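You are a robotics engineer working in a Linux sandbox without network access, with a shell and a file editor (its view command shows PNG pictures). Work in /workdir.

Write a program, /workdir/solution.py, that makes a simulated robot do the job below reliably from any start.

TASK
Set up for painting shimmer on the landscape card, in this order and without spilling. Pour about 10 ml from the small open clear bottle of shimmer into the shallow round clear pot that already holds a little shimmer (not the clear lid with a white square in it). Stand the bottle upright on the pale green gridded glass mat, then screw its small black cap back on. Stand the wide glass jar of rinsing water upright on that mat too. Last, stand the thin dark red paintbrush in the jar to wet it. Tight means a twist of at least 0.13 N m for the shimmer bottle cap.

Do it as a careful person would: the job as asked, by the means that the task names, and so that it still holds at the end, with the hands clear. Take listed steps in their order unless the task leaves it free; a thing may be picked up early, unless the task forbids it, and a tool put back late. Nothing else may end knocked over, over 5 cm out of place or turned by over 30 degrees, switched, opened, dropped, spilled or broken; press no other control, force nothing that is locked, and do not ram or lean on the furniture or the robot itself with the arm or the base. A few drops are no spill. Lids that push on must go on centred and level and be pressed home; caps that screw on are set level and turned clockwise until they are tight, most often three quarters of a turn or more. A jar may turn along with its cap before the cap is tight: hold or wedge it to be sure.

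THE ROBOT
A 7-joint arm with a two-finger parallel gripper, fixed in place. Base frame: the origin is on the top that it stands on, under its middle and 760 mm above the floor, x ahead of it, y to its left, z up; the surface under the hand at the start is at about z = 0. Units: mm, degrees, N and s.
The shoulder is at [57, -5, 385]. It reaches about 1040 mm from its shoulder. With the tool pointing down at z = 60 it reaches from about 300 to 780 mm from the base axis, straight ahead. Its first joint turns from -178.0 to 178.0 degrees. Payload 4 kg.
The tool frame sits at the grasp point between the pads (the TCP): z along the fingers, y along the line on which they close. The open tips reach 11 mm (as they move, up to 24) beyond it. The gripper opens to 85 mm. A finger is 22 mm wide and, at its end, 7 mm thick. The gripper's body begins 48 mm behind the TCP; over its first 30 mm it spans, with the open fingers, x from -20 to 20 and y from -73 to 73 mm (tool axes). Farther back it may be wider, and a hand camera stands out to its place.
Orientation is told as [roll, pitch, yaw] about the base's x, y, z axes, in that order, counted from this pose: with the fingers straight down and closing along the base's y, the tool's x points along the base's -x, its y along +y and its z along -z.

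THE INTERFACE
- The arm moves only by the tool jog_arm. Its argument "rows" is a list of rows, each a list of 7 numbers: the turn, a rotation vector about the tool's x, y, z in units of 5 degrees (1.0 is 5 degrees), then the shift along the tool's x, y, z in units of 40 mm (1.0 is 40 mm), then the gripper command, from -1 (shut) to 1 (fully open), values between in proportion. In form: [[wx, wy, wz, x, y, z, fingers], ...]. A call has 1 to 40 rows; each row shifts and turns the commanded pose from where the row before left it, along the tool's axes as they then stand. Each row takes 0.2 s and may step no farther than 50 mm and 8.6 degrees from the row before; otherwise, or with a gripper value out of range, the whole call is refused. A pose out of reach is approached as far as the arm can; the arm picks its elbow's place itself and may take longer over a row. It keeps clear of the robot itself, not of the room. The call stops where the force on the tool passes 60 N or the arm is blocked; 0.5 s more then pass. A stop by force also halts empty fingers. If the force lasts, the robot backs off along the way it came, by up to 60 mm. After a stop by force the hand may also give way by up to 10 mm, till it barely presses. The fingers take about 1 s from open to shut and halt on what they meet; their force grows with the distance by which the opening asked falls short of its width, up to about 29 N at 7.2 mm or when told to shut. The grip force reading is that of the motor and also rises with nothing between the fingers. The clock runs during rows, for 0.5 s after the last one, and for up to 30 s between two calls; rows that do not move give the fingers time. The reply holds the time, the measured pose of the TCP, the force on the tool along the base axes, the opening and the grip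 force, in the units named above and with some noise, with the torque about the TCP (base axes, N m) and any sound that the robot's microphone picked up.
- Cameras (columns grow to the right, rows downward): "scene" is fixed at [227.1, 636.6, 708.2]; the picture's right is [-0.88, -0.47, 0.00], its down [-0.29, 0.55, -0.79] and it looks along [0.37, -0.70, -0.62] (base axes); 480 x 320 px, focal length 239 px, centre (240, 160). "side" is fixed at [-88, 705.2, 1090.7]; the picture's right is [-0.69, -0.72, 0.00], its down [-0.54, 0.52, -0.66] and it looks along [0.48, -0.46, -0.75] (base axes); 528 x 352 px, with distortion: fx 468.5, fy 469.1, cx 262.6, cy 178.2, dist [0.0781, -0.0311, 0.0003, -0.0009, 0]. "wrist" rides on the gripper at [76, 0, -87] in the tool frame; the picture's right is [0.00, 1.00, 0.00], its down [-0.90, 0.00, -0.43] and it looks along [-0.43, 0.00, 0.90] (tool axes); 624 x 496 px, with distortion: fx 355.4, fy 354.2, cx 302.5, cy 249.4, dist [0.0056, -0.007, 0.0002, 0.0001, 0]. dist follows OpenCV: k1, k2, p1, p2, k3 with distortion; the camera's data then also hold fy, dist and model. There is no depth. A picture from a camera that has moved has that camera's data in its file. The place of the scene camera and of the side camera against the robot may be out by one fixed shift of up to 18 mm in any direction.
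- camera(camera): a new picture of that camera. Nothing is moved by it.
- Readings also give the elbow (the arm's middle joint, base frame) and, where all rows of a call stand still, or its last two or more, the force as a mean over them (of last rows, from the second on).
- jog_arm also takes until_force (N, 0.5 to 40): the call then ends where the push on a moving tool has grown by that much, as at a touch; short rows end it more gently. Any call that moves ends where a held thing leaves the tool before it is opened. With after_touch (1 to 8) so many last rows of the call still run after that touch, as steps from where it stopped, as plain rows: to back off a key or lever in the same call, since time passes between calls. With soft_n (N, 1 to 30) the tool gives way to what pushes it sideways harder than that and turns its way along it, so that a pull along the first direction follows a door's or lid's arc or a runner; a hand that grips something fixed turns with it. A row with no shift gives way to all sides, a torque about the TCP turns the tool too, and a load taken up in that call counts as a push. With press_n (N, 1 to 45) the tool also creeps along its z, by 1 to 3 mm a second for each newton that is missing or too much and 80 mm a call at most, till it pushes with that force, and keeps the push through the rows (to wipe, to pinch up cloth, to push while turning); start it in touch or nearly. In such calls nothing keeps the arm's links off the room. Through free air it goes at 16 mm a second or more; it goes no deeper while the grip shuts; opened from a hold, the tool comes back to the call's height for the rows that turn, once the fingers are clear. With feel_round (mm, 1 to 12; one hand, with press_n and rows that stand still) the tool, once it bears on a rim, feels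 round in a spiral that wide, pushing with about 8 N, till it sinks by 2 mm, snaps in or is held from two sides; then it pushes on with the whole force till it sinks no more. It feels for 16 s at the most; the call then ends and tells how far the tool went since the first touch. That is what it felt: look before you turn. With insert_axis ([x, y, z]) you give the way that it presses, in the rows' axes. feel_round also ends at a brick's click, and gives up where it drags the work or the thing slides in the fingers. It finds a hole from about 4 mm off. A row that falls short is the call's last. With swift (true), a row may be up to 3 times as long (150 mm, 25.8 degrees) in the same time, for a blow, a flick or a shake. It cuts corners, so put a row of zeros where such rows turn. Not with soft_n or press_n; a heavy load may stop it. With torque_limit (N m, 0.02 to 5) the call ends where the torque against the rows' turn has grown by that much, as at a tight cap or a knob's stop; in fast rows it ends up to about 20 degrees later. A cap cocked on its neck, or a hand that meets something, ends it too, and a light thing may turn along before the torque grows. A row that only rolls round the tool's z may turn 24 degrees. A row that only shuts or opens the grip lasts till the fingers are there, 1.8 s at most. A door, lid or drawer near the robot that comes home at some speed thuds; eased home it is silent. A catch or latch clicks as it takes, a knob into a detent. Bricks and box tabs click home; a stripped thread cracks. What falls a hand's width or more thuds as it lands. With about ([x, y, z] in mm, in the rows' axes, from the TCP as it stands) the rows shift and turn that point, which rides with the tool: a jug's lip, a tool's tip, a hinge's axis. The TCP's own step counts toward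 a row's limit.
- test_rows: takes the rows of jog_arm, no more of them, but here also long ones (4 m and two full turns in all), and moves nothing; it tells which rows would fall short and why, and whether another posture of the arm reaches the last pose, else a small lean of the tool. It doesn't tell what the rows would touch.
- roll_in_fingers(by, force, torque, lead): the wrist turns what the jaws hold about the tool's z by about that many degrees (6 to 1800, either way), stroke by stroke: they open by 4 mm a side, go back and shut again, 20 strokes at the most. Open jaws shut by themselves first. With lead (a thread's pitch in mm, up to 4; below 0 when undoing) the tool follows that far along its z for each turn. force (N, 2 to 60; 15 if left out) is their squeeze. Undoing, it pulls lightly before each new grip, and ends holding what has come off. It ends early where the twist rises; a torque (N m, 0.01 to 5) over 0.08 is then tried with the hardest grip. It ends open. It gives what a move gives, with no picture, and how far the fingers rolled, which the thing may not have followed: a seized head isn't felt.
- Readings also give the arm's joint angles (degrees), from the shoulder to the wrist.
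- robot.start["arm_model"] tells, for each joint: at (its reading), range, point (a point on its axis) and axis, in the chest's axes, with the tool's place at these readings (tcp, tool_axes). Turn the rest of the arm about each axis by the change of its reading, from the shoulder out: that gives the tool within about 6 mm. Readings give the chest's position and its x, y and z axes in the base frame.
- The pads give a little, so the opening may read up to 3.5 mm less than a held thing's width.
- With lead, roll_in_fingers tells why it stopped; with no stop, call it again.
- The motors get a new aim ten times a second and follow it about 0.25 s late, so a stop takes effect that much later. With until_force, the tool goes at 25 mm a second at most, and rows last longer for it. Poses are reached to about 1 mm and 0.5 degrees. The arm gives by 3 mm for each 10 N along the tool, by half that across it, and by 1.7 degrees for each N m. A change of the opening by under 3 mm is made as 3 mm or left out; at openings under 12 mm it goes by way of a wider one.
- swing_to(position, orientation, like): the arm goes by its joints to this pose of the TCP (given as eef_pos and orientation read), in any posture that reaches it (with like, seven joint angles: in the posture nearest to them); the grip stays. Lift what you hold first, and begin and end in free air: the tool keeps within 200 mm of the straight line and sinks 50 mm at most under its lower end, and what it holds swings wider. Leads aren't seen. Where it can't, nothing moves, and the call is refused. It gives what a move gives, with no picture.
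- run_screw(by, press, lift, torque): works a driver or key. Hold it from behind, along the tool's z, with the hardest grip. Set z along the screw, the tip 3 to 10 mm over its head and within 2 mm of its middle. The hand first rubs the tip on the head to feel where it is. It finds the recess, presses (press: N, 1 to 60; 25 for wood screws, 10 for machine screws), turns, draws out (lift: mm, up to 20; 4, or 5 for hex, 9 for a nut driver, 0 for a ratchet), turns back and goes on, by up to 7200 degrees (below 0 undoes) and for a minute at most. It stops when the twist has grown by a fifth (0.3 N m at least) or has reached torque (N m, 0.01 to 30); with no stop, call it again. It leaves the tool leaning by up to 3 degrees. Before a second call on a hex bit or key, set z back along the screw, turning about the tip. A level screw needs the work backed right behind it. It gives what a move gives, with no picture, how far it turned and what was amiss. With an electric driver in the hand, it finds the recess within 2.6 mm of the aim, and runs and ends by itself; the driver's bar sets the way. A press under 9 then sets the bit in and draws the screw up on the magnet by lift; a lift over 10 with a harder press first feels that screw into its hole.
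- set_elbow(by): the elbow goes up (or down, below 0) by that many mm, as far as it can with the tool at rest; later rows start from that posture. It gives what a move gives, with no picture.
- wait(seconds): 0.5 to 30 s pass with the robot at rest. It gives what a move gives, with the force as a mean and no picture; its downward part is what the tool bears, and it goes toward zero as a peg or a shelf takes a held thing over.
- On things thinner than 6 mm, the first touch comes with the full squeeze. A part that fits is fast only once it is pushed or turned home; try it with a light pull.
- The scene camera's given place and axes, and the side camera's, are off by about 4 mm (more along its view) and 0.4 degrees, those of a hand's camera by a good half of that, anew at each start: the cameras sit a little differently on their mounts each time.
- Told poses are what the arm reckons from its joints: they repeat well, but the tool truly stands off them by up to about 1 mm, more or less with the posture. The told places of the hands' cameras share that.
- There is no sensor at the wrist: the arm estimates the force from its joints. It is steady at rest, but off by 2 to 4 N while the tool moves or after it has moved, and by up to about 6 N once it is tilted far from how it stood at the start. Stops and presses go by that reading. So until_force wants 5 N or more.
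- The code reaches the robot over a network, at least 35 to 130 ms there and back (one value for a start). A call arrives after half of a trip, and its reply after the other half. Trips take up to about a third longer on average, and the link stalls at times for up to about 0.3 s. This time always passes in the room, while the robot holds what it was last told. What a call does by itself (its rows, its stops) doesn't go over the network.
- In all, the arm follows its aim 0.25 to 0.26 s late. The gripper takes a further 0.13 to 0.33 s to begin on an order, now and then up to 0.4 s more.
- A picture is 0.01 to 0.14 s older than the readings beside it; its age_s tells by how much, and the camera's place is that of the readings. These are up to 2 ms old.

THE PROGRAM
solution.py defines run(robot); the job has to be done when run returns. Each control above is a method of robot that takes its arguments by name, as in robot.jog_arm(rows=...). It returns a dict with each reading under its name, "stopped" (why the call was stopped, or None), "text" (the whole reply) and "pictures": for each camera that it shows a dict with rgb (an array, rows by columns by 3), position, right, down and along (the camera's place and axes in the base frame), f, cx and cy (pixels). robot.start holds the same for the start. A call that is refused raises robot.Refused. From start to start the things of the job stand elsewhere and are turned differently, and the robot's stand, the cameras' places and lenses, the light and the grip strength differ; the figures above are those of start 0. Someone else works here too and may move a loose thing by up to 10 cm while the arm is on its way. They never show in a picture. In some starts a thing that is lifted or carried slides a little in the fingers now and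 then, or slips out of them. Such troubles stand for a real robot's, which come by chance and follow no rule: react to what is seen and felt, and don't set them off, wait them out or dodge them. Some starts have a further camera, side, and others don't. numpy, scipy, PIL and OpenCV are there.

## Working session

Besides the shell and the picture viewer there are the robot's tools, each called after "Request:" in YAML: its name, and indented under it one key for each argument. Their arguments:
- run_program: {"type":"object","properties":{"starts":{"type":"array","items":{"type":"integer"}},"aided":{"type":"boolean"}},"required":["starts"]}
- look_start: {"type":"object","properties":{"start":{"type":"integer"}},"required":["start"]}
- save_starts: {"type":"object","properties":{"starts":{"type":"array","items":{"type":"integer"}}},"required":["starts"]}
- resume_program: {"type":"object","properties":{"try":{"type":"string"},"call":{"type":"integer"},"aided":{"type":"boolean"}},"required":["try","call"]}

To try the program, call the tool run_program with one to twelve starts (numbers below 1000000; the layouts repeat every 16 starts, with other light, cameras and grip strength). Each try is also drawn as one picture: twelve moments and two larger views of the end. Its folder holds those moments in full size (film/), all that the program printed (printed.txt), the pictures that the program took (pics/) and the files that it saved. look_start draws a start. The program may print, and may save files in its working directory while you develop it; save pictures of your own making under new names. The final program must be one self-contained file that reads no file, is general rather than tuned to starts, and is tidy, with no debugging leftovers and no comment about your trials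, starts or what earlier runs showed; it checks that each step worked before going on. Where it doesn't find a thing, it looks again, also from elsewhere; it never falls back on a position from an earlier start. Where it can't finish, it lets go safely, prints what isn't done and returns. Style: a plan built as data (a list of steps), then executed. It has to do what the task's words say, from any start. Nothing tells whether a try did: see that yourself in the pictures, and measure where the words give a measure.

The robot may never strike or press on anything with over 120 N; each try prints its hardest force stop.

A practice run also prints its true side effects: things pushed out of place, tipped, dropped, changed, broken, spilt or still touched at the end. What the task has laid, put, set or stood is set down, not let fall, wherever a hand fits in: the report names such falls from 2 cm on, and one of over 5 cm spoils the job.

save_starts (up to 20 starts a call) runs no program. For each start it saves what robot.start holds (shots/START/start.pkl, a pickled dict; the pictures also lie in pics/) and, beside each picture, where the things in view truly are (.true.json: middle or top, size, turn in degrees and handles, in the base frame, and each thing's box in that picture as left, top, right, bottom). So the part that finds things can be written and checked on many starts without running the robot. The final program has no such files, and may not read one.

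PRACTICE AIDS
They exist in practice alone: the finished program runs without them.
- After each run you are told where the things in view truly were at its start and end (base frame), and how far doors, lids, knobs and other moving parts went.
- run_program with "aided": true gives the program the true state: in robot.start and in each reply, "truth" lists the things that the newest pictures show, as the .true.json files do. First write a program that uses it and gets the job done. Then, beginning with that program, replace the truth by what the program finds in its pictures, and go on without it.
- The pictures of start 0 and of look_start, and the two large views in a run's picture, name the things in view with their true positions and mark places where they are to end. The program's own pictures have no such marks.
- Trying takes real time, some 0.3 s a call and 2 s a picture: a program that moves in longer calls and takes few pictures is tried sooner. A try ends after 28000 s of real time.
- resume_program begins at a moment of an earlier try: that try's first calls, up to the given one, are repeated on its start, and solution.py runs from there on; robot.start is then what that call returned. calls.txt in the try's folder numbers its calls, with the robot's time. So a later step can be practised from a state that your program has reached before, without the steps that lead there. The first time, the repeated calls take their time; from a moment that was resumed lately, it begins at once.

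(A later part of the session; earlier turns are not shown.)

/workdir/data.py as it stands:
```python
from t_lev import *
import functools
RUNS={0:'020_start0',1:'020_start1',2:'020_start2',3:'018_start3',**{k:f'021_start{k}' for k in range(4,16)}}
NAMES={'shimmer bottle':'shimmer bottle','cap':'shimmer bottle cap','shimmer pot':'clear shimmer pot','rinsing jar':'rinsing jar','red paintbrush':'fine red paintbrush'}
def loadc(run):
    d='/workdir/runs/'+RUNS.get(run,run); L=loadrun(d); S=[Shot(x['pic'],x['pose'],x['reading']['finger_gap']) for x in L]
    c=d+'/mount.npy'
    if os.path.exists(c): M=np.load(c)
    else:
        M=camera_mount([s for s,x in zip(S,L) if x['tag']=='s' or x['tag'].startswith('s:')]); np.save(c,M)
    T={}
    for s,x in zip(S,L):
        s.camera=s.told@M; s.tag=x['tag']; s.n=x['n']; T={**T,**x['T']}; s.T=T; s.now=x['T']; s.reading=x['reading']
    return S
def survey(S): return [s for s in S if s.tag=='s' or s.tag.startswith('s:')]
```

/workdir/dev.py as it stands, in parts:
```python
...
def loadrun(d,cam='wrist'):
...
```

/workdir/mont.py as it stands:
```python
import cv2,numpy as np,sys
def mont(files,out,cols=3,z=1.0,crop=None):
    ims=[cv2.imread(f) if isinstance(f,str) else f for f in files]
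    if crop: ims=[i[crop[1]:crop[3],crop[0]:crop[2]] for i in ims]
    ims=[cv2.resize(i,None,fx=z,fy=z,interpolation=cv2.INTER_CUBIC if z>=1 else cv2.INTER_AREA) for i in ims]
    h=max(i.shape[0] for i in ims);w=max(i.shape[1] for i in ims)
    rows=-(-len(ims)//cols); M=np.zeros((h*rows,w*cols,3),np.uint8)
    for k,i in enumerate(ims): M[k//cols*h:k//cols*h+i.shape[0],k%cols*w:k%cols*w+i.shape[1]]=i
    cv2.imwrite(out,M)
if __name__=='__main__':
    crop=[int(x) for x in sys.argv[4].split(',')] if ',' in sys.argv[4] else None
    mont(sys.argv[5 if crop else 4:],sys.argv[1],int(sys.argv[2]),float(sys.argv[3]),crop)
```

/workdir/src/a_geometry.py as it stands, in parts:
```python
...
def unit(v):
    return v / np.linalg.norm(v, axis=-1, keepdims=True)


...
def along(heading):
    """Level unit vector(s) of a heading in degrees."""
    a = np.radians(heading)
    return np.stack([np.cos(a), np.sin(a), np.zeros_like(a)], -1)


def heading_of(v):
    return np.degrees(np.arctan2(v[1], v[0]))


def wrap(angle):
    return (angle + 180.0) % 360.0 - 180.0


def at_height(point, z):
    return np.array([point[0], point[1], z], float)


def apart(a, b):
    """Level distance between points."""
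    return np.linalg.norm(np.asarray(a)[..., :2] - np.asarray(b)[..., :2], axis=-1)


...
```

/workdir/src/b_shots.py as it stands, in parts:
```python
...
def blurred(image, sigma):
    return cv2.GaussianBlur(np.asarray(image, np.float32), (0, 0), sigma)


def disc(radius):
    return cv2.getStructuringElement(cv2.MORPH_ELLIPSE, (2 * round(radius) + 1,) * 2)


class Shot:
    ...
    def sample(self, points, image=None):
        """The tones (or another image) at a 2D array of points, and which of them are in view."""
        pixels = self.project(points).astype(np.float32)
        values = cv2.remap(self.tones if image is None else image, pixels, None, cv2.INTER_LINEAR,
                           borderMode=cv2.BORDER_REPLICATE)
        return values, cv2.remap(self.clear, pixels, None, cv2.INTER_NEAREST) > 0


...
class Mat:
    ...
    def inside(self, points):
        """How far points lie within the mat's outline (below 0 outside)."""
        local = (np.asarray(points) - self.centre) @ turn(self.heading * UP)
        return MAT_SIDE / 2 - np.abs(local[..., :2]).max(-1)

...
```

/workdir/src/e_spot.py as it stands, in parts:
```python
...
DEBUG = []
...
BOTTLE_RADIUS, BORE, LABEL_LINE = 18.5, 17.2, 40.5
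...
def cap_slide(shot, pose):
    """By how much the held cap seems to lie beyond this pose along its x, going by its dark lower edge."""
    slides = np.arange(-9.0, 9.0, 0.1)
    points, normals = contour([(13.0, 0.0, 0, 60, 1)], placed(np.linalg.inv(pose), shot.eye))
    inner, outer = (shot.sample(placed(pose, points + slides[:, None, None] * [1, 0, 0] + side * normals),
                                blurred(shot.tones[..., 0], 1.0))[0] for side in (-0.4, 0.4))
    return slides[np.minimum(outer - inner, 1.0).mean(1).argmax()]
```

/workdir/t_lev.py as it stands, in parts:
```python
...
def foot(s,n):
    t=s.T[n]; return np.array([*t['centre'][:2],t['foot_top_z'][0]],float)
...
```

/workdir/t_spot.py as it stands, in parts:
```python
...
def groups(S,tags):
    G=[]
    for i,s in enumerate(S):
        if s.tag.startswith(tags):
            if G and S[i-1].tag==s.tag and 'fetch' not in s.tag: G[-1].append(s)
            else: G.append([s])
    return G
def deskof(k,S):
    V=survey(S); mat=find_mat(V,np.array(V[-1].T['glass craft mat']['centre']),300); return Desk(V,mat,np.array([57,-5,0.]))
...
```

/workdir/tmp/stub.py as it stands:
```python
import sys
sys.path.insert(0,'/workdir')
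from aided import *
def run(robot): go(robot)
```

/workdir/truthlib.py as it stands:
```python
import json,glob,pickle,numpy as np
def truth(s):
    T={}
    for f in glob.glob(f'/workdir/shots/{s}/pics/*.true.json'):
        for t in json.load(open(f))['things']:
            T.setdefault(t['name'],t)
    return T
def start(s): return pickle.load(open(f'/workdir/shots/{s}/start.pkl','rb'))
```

Request:
resume_program:
  try: "021_start4"
  call: 132
  aided: true

```text
start 4: the program ran to its end; ended at 287 s after 1 calls; force stops 0; side effects: shimmer bottle tipped; picture: runs/023_start4/film.png
truly, at the start (base frame, mm): shimmer bottle middle [578.0, 170.0, 37.0], turned 7.0 degrees; clear shimmer pot middle [379.0, 509.0, 15.0], turned -153.0 degrees; glass craft mat middle [290.0, 467.0, 3.0], turned -90.0 degrees; rinsing jar middle [574.0, 527.0, 37.0], turned -142.0 degrees; fine red paintbrush middle [317.0, 598.0, 7.0], turned 176.0 degrees; purple heat tool plug middle [738.0, 65.0, 110.0], turned -90.0 degrees; clamp lamp plug middle [738.0, -50.0, 110.0], turned -90.0 degrees; bead jar lid middle [675.0, 230.0, 44.0], turned -90.0 degrees; purple heat tool cord middle [491.0, -127.0, 6.0]; bead jar middle [675.0, 230.0, 23.0], turned -90.0 degrees; small glaze swatch middle [434.0, 214.0, 3.0], turned -62.0 degrees; clear pot lid middle [435.0, 217.0, 5.0], turned 136.0 degrees; clamp lamp cord middle [687.0, -131.0, 14.0]; purple heat tool middle [352.0, -150.0, 28.0], turned 180.0 degrees
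truly, at the end (base frame, mm): shimmer bottle middle [454.0, 410.0, 24.0], turned 156.0 degrees; clear shimmer pot middle [379.0, 509.0, 15.0], turned -153.0 degrees; glass craft mat middle [290.0, 467.0, 3.0], turned -90.0 degrees; rinsing jar middle [574.0, 527.0, 37.0], turned -142.0 degrees; fine red paintbrush middle [317.0, 598.0, 7.0], turned 176.0 degrees; shimmer bottle cap middle [440.0, 380.0, 23.0], turned 156.0 degrees; landscape card middle [298.0, 412.0, 7.0], turned -136.0 degrees; white mixing cup middle [525.0, 435.0, 20.0], turned -90.0 degrees; cloud stencil pack middle [272.0, 226.0, 4.0], turned -81.0 degrees; clear pot lid middle [435.0, 217.0, 5.0], turned 136.0 degrees; small glaze swatch middle [434.0, 214.0, 3.0], turned -62.0 degrees; red rubber stamp strip middle [277.0, 206.0, 2.0], turned -99.0 degrees; ochre pastel lid middle [351.0, 727.0, 12.0], turned -4.0 degrees; ochre pastel pan middle [351.0, 727.0, 7.0], turned -4.0 degrees; with love foam sticker middle [645.0, 430.0, 1.0], turned -87.0 degrees; peach pastel lid middle [442.0, 733.0, 12.0], turned 13.0 degrees
[ 21.  38. -66. 111. -97. -54.  86.] ok [22.3, 36.4, -62.9, 111.3, -97.7, -51.0, 86.0] None
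```

```bash
cd /workdir; python - <<'E'
from data import *
S=loadc(4)
for s in S[-9:]:
    t=s.now.get('shimmer bottle'); print(s.n,s.tag,t and (t['centre'],t['tilt']))
ims=[cv2.resize(s.rgb[...,::-1],None,fx=.6,fy=.6) for s in S[-6:]]
mont(ims,'tmp/m.png',3)
E
sed -n '/NOTE cap top/,$p' runs/021_start4/log.txt | cut -c1-175 | head -24
```

```text
94 screw_cap:screw_cap ([423.0, 430.0, 42.0], 0)
98 screw_cap:screw_cap ([423.0, 430.0, 42.0], 0)
106 screw_cap:screw_cap ([422.0, 431.0, 42.0], 0)
113 screw_cap:screw_cap ([424.0, 432.0, 42.0], 0)
118 screw_cap:screw_cap ([424.0, 432.0, 42.0], 0)
120 screw_cap:screw_cap ([423.0, 432.0, 42.0], 0)
122 screw_cap:screw_cap ([424.0, 432.0, 42.0], 0)
129 screw_cap/bottle:close_views ([424.0, 432.0, 42.0], 0)
131 screw_cap/bottle:close_views ([424.0, 432.0, 42.0], 0)
  NOTE cap top 101.4
#116 jog_arm {'press_n': 20} 6 t 253.9 [423.9, 430.7, 105.8] [0.1, -0.5, 65.3] F [2.1, -0.2, 20.8] M [-0.17, 0.0, 0.05] gap 0.0 32.5 q [20, 73, -65, 80, 67, 70, 153] mean forc
#117 jog_arm {'press_n': 38} 6 t 255.7 [424.0, 430.7, 105.4] [-0.1, -0.3, 65.2] F [1.2, 0.4, 39.0] M [-0.08, -0.1, 0.06] gap 0.0 33.0 q [21, 73, -65, 79, 67, 70, 153] mean for
#118 camera wrist screw_cap:screw_cap
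#119 jog_arm {'press_n': 38} 16 t 259.6 [423.1, 431.2, 105.3] [0.1, -0.4, 25.7] F [0.7, -0.2, 38.6] M [-0.18, 0.18, 0.24] gap 0.0 32.7 q [22, 69, -59, 80, 62, 65, 116]
#120 camera wrist screw_cap:screw_cap
#121 jog_arm {'press_n': 38} 16 t 263.5 [423.7, 432.0, 105.3] [0.2, 0.0, -14.1] F [-0.2, -1.0, 37.9] M [0.12, 0.02, 0.16] gap 0.0 32.8 q [25, 66, -52, 79, 55, 61, 80]
#122 camera wrist screw_cap:screw_cap
#123 jog_arm {'press_n': 20} 6 t 265.4 [423.7, 432.0, 105.5] [0.0, -0.1, -14.5] F [1.2, -0.7, 19.7] M [0.05, 0.02, -0.05] gap 0.0 33.0 q [25, 66, -51, 79, 54, 61, 79] mean for
#124 jog_arm {'press_n': 1} 6 t 267.2 [423.9, 432.0, 106.2] [0.1, -0.1, -14.5] F [0.5, 0.2, 0.3] M [-0.12, 0.06, -0.07] gap 0.0 32.8 q [25, 66, -51, 79, 54, 61, 79] mean force
#125 jog_arm  2 t 268.0 [424.4, 431.4, 115.4] [0.5, 0.0, -14.5] F [2.1, -0.5, -0.4] M [0.05, 0.16, -0.11] gap 4.1 0.0 q [24, 65, -52, 80, 54, 61, 80] stopped in row 2: the hel
#126 jog_arm  3 t 269.4 [424.2, 429.8, 200.6] [0.5, -0.1, -14.5] F [1.6, 1.0, -0.8] M [-0.26, 0.09, -0.1] gap 4.1 0.0 q [23, 58, -55, 77, 48, 69, 83]
#127 jog_arm  1 t 271.4 [424.0, 430.0, 200.3] [0.5, -0.1, -14.4] F [1.6, 1.1, -0.8] M [-0.26, 0.09, -0.1] gap 85.2 0.0 q [24, 58, -55, 77, 48, 69, 83] mean force: [1.63, 1.07,
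#128 jog_arm  7 t 273.5 [375.7, 419.0, 174.6] [-0.2, -25.3, 14.6] F [1.5, 2.0, 1.0] M [-0.38, 0.23, -0.14] gap 85.2 0.0 q [34, 48, -46, 108, 81, 52, 66]
#129 camera wrist screw_cap/bottle:close_views
#130 jog_arm  9 t 276.9 [401.0, 386.9, 173.5] [0.2, -25.5, 64.6] F [1.8, 1.0, 1.1] M [-0.4, 0.2, 0.08] gap 85.2 0.1 q [6, 51, -57, 115, 87, 30, 125]
#131 camera wrist screw_cap/bottle:close_views
#132 jog_arm  6 t 279.4 [277.6, 464.4, 279.4] [0.1, -25.4, 64.6] F [2.1, -0.5, 1.1] M [-0.06, 0.06, -0.12] gap 85.2 0.0 q [21, 39, -68, 111, 68, 43, 121]
#133 swing_to  0 t 286.7 [222.3, 343.8, 249.6] [0.2, 0.1, -115.3] F [1.2, -0.2, 0.8] M [-0.04, -0.02, -0.17] gap 85.2 0.0 q [64, 21, -1, 113, 1, 46, -1]
#134 swing_to  0 t 299.2 [221.9, 343.7, 250.0] [0.2, 0.1, -115.2] F [2.6, -0.3, 0.4] M [-0.02, 0.2, -0.29] gap 85.2 0.1 q [50, 23, -20, 112, -169, -47, 169]
#135 swing_to  0 t 309.7 [222.1, 343.4, 249.5] [-0.3, 0.1, -115.2] F [0.3, 0.6, 1.0] M [-0.3, 0.04, -0.15] gap 85.2 0.0 q [77, 21, 16, 113, -9, 46, 9]
survey #24 36s; pour #56 143s; stand_bottle #68 16s; screw_cap #131 117s; FAILED stand the jar on the mat #135 Setback('the arm found no way to change its posture')
```

View /workdir/runs/023_start4/film.png

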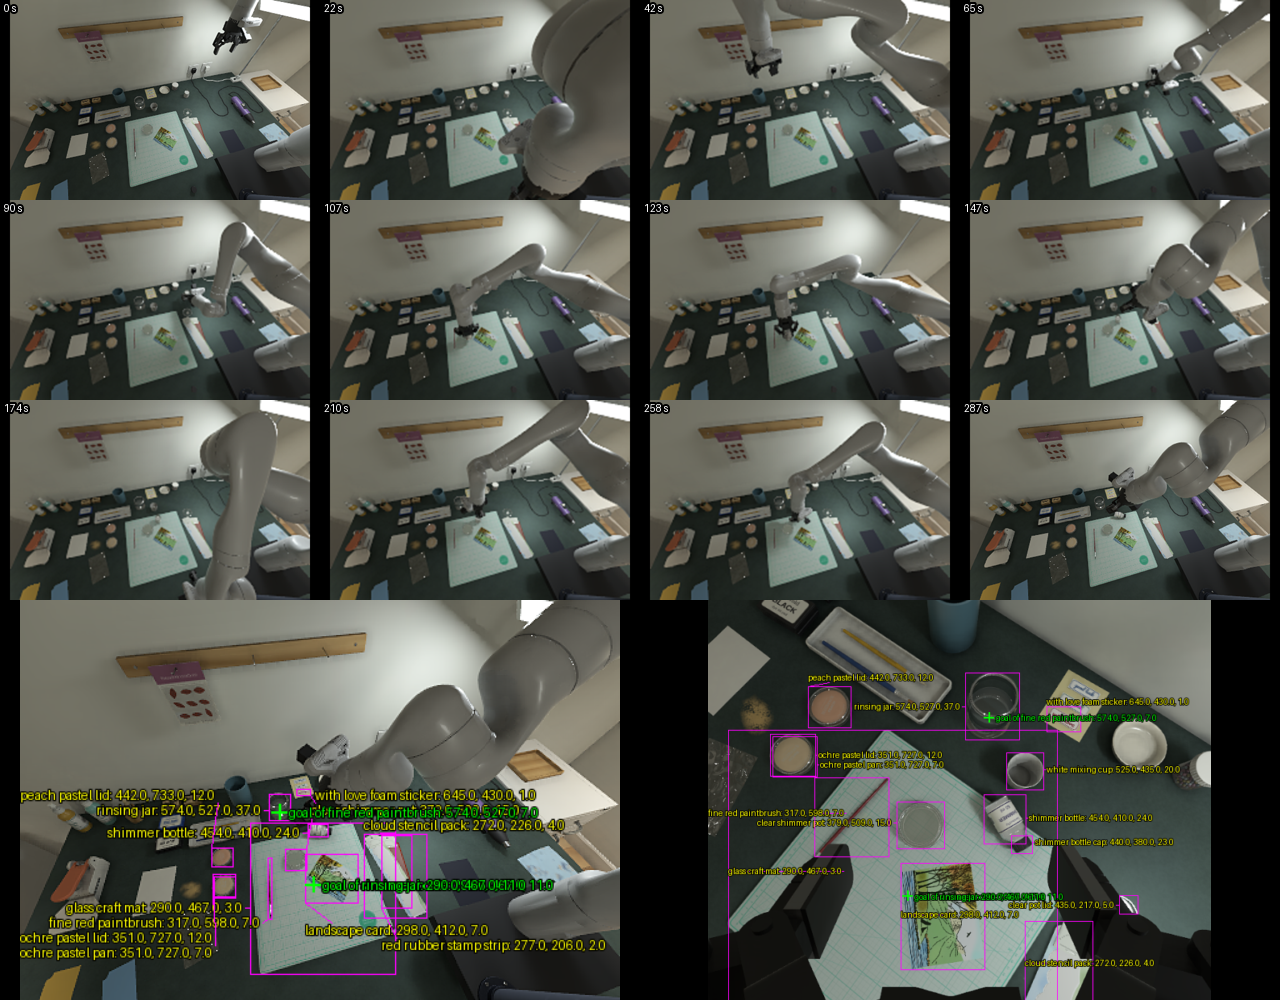

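```bash
cd /workdir; ls runs/021_start4/film runs/023_start4/film runs/023_start4/pics | tr '\n' ' '; python - <<'E'
import cv2
from mont import mont
a=[cv2.imread(f'runs/{r}/film.png')[600:1000] for r in('021_start4',)]
mont(a,'tmp/m.png',1)
E
```

```text
runs/021_start4/film: 00_0s.png 01_22s.png 02_42s.png 03_65s.png 04_88s.png 05_106s.png 06_122s.png 07_146s.png 08_175s.png 09_212s.png 10_260s.png 11_310s.png  runs/023_start4/film: 00_0s.png 01_22s.png 02_42s.png 03_65s.png 04_90s.png 05_107s.png 06_123s.png 07_147s.png 08_174s.png 09_210s.png 10_258s.png 11_287s.png ls: cannot access 'runs/023_start4/pics': No such file or directory
```

View /workdir/tmp/m.png

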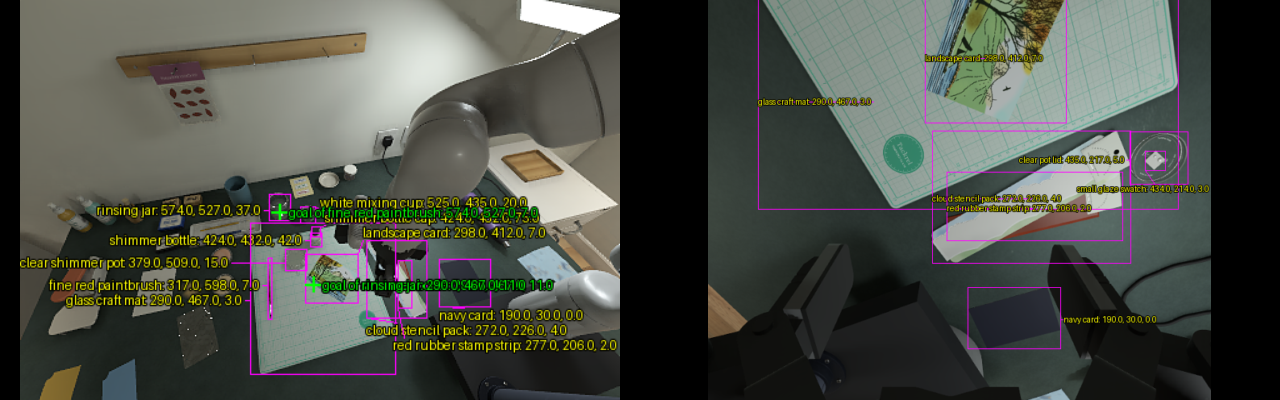

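```bash
cd /workdir; cat > solution.py <<'E'
def run(robot):
    print(robot.start['eef_pos'],robot.start['time'])
    r=robot.camera(camera='wrist')
    print([(t['name'],t['centre'],t['tilt']) for t in r['truth'] if 'shimmer b' in t['name']])
E
```

```text
(no output)
```

Request:
resume_program:
  try: "021_start4"
  call: 132
  aided: true

```text
start 4: the program ran to its end; ended at 277 s after 1 calls; force stops 0; side effects: shimmer bottle tipped; picture: runs/024_start4/film.png
truly, at the start (base frame, mm): shimmer bottle middle [578.0, 170.0, 37.0], turned 7.0 degrees; clear shimmer pot middle [379.0, 509.0, 15.0], turned -153.0 degrees; glass craft mat middle [290.0, 467.0, 3.0], turned -90.0 degrees; rinsing jar middle [574.0, 527.0, 37.0], turned -142.0 degrees; fine red paintbrush middle [317.0, 598.0, 7.0], turned 176.0 degrees; purple heat tool plug middle [738.0, 65.0, 110.0], turned -90.0 degrees; clamp lamp plug middle [738.0, -50.0, 110.0], turned -90.0 degrees; bead jar lid middle [675.0, 230.0, 44.0], turned -90.0 degrees; purple heat tool cord middle [491.0, -127.0, 6.0]; bead jar middle [675.0, 230.0, 23.0], turned -90.0 degrees; small glaze swatch middle [434.0, 214.0, 3.0], turned -62.0 degrees; clear pot lid middle [435.0, 217.0, 5.0], turned 136.0 degrees; clamp lamp cord middle [687.0, -131.0, 14.0]; purple heat tool middle [352.0, -150.0, 28.0], turned 180.0 degrees
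truly, at the end (base frame, mm): shimmer bottle middle [454.0, 410.0, 24.0], turned 156.0 degrees; clear shimmer pot middle [379.0, 509.0, 15.0], turned -153.0 degrees; glass craft mat middle [290.0, 467.0, 3.0], turned -90.0 degrees; rinsing jar middle [574.0, 527.0, 37.0], turned -142.0 degrees; fine red paintbrush middle [317.0, 598.0, 7.0], turned 176.0 degrees; landscape card middle [298.0, 412.0, 7.0], turned -136.0 degrees; shimmer bottle cap middle [440.0, 380.0, 23.0], turned 156.0 degrees; cloud stencil pack middle [272.0, 226.0, 4.0], turned -81.0 degrees; white mixing cup middle [525.0, 435.0, 20.0], turned -90.0 degrees; red rubber stamp strip middle [277.0, 206.0, 2.0], turned -99.0 degrees; ochre pastel lid middle [351.0, 727.0, 12.0], turned -4.0 degrees; ochre pastel pan middle [351.0, 727.0, 7.0], turned -4.0 degrees; clear pot lid middle [435.0, 217.0, 5.0], turned 136.0 degrees; small glaze swatch middle [434.0, 214.0, 3.0], turned -62.0 degrees; peach pastel lid middle [442.0, 733.0, 12.0], turned 13.0 degrees; peach pastel pan middle [442.0, 733.0, 7.0], turned 13.0 degrees
[276.5, 464.1, 203.7] 276.8
[('shimmer bottle', [454.0, 410.0, 24.0], 90), ('shimmer bottle cap', [440.0, 380.0, 23.0], 90)]
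```

```bash
cd /workdir; cp tmp/stub.py solution.py; python - <<'E'
from data import *
from truthlib import truth
for k in RUNS:
    L=loadrun('runs/'+RUNS[k]); T=dict(truth(k)); out=[]
    for x in L:
        for n,t in x['T'].items():
            if n in T and apart(t['centre'],T[n]['centre'])>8 and 'cord' not in n:
                held=x['reading']['finger_gap']<80
                if not held and not(n in NAMES.values() and ('stand_bottle/' in x['tag'] and 'bottle' in n)): out.append((x['n'],x['tag'],n,T[n]['centre'],t['centre']))
            T[n]=t
    print(k,out)
E
```

```text
0 []
1 [(151, 'stand_jar/jar:view', 'rinsing jar', [285.0, 735.0, 37.0], [311.0, 318.0, 42.0])]
2 [(122, 'screw_cap/bottle:view', 'shimmer bottle', [303.0, 379.0, 45.0], [286.0, 384.0, 42.0]), (122, 'screw_cap/bottle:view', 'shimmer bottle cap', [315.0, 375.0, 78.0], [286.0, 384.0, 78.0]), (147, 'stand_jar/jar:view', 'rinsing jar', [308.0, 658.0, 37.0], [493.0, 407.0, 42.0])]
3 [(144, 'stand_jar/jar:view', 'rinsing jar', [306.0, 740.0, 37.0], [356.0, 272.0, 42.0])]
4 []
5 []
6 []
7 []
8 [(140, 'stand_jar/jar:close_views', 'rinsing jar', [223.0, 561.0, 37.0], [408.0, 419.0, 42.0])]
9 [(144, 'stand_jar/jar:close_views', 'rinsing jar', [337.0, 646.0, 37.0], [337.0, 406.0, 42.0])]
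10 [(144, 'stand_jar/jar:close_views', 'rinsing jar', [269.0, 643.0, 37.0], [269.0, 406.0, 42.0])]
11 [(140, 'stand_jar/jar:close_views', 'rinsing jar', [214.0, 607.0, 37.0], [396.0, 406.0, 42.0])]
12 [(138, 'stand_jar/jar:close_views', 'rinsing jar', [261.0, 733.0, 37.0], [219.0, 498.0, 42.0])]
13 [(149, 'stand_jar/jar:close_views', 'rinsing jar', [296.0, 700.0, 37.0], [296.0, 457.0, 42.0])]
14 [(143, 'stand_jar/jar:close_views', 'rinsing jar', [296.0, 540.0, 37.0], [297.0, 407.0, 42.0])]
15 [(150, 'stand_jar/jar:close_views', 'rinsing jar', [354.0, 741.0, 37.0], [354.0, 510.0, 42.0])]
```

```bash
cd /workdir; sed -i 's/contour(\[(13.0, 0.0, 0, 60, 1)\]/contour([(12.6, 0.8, 0, 60, 1)]/' src/e_spot.py; cat >> src/e_spot.py <<'E'


def turned_along(before, after, foot):
    """Whether the bottle's label has followed the camera round between two pictures, rather than stood still."""
    def likeness(*bearings):
        strips = []
        for shot, bearing in zip((before, after), bearings):
            wall = foot + np.arange(10.0, 42.0)[:, None, None] * UP + BOTTLE_RADIUS * along(bearing + np.arange(-40.0, 41.0))
            strip = shot.sample(wall)[0][..., 0]
            strip = np.tanh((blurred(strip, 2) - blurred(strip, 8)) / 0.1)
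            strips.append(unit((strip - strip.mean(1, keepdims=True)).ravel()))
        return max(strips[0] @ np.roll(strips[1], shift) for shift in range(-8, 9))

    first, second = (heading_of(shot.eye - foot) for shot in (before, after))
    middle = first + wrap(second - first) / 2
    DEBUG.append((likeness(first, second), likeness(middle, middle)))
    return likeness(first, second) > likeness(middle, middle)


def leans_in_jar(shots, desk, foot):
    """Whether all pictures show the red handle leaning out over the rim of the jar at this foot."""
    headings, leans = (grid.ravel() for grid in np.meshgrid(np.arange(0.0, 360.0, 3.0), np.radians(np.arange(24.0, 46.0, 2.0))))
    ways = along(headings) * np.sin(leans)[:, None] + UP * np.cos(leans)[:, None]
    lines = (foot + 29 * along(headings) + 75 * UP)[:, None] + np.arange(0.0, 70.0, 2.0)[:, None] * ways[:, None]
    red = [shot.sample(lines, cv2.erode(blurred(shot.tones[..., 1], 1.0), disc(3)))[0] < desk.desk_tone[1] - 0.3 for shot in shots]
    DEBUG.append(np.mean(red, 2).min(0).max())
    return np.mean(red, 2).min(0).max() > 0.7
E
cat > t_chk.py <<'E'
from t_spot import *
for k in RUNS:
    S=loadc(k); desk=deskof(k,S); DEBUG.clear()
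    G=[s for s in S if s.tag=='screw_cap:screw_cap' and s.reading['finger_gap']<2]
    if len(G)==3:
        for a,b in zip(G,G[1:]): turned_along(a,b,at_height(b.tool[:3,3],5))
    r=np.round(DEBUG,2).tolist(); y=[s.T['shimmer bottle']['yaw'] for s in G]; DEBUG.clear()
    for G in groups(S,('stand_jar/jar','wet_brush/jar')): leans_in_jar(G,desk,foot(G[-1],'rinsing jar'))
    T=S[-1].T; print(k,r,y,np.round(DEBUG,2),'lid in mat',round(desk.mat.inside(np.array(T['clear pot lid']['centre']))))
E
python t_chk.py
```

```text
0 [[-0.33000001311302185, 0.7599999904632568], [0.12999999523162842, 0.5699999928474426]] [-148.0, -153.0, -160.0] [0.] lid in mat -74
1 [[0.30000001192092896, 0.5199999809265137], [-0.019999999552965164, 0.6299999952316284]] [77.0, 71.0, 63.0] [0.   0.14] lid in mat -72
2 [] [] [0. 0.] lid in mat -72
3 [[0.30000001192092896, 0.20000000298023224], [0.8600000143051147, -0.20999999344348907]] [-97.0, -115.0, -154.0] [0.   0.14 1.  ] lid in mat -72
4 [[0.25, 0.3700000047683716], [0.7400000095367432, -0.1599999964237213]] [-105.0, -119.0, -154.0] [] lid in mat -72
5 [] [] [] lid in mat -72
6 [] [] [] lid in mat -67
7 [[0.10999999940395355, 0.6700000166893005], [0.7900000214576721, 0.18000000715255737]] [66.0, 50.0, 15.0] [0.] lid in mat -72
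8 [[0.25, 0.20000000298023224], [0.6399999856948853, 0.009999999776482582]] [-56.0, -73.0, -110.0] [0. 0. 1.] lid in mat -72
9 [[0.20999999344348907, 0.30000001192092896], [0.7300000190734863, 0.10000000149011612]] [-82.0, -100.0, -138.0] [0. 0. 1.] lid in mat -72
10 [[0.03999999910593033, 0.46000000834465027], [0.03999999910593033, 0.5099999904632568]] [-8.0, -13.0, -22.0] [0.   0.06 1.  ] lid in mat -77
11 [[0.12999999523162842, 0.75], [0.12999999523162842, 0.49000000953674316]] [-128.0, -134.0, -142.0] [0. 0. 1.] lid in mat -72
12 [[0.1899999976158142, 0.5899999737739563], [0.10000000149011612, 0.4699999988079071]] [-75.0, -80.0, -87.0] [0.   0.11 1.  ] lid in mat -72
13 [[0.009999999776482582, -0.019999999552965164], [0.3400000035762787, 0.05999999865889549]] [-154.0, -171.0, 158.0] [0. 0. 1.] lid in mat -72
14 [[0.3100000023841858, 0.6200000047683716], [-0.07999999821186066, 0.20999999344348907]] [-80.0, -85.0, -91.0] [0.11 0.   1.  ] lid in mat -72
15 [[0.1899999976158142, 0.07999999821186066], [0.5, 0.27000001072883606]] [-121.0, -139.0, -177.0] [0. 0. 1.] lid in mat -72
```

```bash
cd /workdir; cat > t_yaw.py <<'E'
from data import *
for k in sys.argv[1:] or RUNS:
    L=loadrun('runs/'+RUNS.get(k,k)); out=[]
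    G=[x for x in L if x['tag'].startswith('screw_cap')]
    i=max([j for j,x in enumerate(G) if 24<x['reading']['finger_gap']<28],default=None)
    if i is None: continue
    r0=None
    for x in G[i:]:
        b,c=x['T'].get('shimmer bottle'),x['T'].get('shimmer bottle cap')
        if b and c and r0 is None: r0=c['yaw']-b['yaw']
        out.append(f"{b and int(b['yaw'])}/{c and b and int((r0-c['yaw']+b['yaw'])%360)}z{c and int(c['centre'][2])}")
    g=[x['reading'] for x in G[i:i+1]][0]
    print(k,'rel0',r0 and r0%360,' '.join(out))
E
python t_yaw.py; grep -h "NOTE cap t" runs/021_start{4,7,8,9,10,11,12,13,14,15}/log.txt | awk '{printf "%s %.1f ", $3,$4} NR%3==0{print ""}'; for k in 4 7 8 9 10 11 12 13 14 15; do grep "press_n': 38} 16" runs/021_start$k/log.txt | tail -1 | sed 's/.*gap/gap/' | cut -c1-14; done | tr '\n' ' '
```

```text
0 rel0 173.0 -38/0z78 -38/0z78 -41/297z76 -147/341z75 -148/340z75 -153/1z75 -160/1z75 -160/1z75 -160/1z75
1 rel0 173.0 -173/0z78 -173/0z78 177/290z76 77/340z75 77/340z75 71/0z75 63/0z75 63/1z75 63/1z75
2 rel0 209.0 153/0z86 153/359z83 -146/359z80 114/50z78 114/50z78 113/75z78 102/98z78 104/102z78 104/102z78
3 rel0 205.0 23/0z90 -97/340z75 -97/340z75 -115/0z75 -154/0z75 -155/0z75 -155/0z75
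4 rel0 263.0 7/0z78 7/0z78 4/297z76 -105/338z75 -105/338z75 -119/1z75 -154/1z75 -155/0z75 -155/0z75
7 rel0 181.0 177/0z78 177/0z78 173/295z76 66/338z75 66/338z75 50/0z75 15/359z75 15/0z75 15/0z75
8 rel0 305.0 55/0z78 55/0z78 52/297z76 -56/339z75 -56/339z75 -73/0z75 -110/0z75 -110/1z75 -110/1z75
9 rel0 332.0 28/0z78 28/0z78 24/296z76 -82/340z75 -82/340z75 -100/0z75 -138/1z75 -139/0z75 -139/0z75
10 rel0 257.0 103/0z78 103/0z78 97/294z76 -8/339z75 -8/339z75 -13/1z75 -22/0z75 -23/0z75 -23/0z75
11 rel0 17.0 -17/0z78 -17/0z78 -21/296z76 -128/339z75 -128/339z75 -134/0z75 -142/0z75 -142/0z75 -142/0z75
12 rel0 324.0 36/0z78 36/0z78 32/296z76 -75/339z75 -75/339z75 -80/0z75 -87/0z75 -87/0z75 -87/0z75
13 rel0 43.0 -43/0z78 -43/0z78 -52/291z76 -154/339z75 -154/339z75 -171/0z75 158/0z75 157/359z75 157/359z75
14 rel0 329.0 31/0z78 31/0z78 27/296z76 -80/339z75 -80/339z75 -85/0z75 -91/1z75 -92/0z75 -92/0z75
15 rel0 11.0 -11/0z78 -11/0z78 -15/296z76 -121/340z75 -121/340z75 -139/0z75 -177/1z75 -178/0z75 -178/0z75
turned 65.9 turned 65.6 top 101.4 
turned 64.1 turned 63.7 top 101.2 
turned 63.4 turned 63.0 top 101.9 
turned 64.0 turned 62.5 top 101.2 
turned 62.3 turned 60.1 top 99.8 
turned 63.8 turned 63.3 top 100.9 
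turned 63.7 turned 63.0 top 101.8 
turned 63.4 turned 62.9 top 101.8 
turned 63.6 turned 63.2 top 101.3 
turned 63.0 turned 62.5 top 101.4 
gap 0.0 32.8 q gap 0.0 20.6 q gap 0.0 19.5 q gap 0.0 29.0 q gap 0.0 12.8 q gap 0.0 17.7 q gap 0.0 29.6 q gap 0.0 28.0 q gap 0.0 20.2 q gap 0.0 25.6 q 
```

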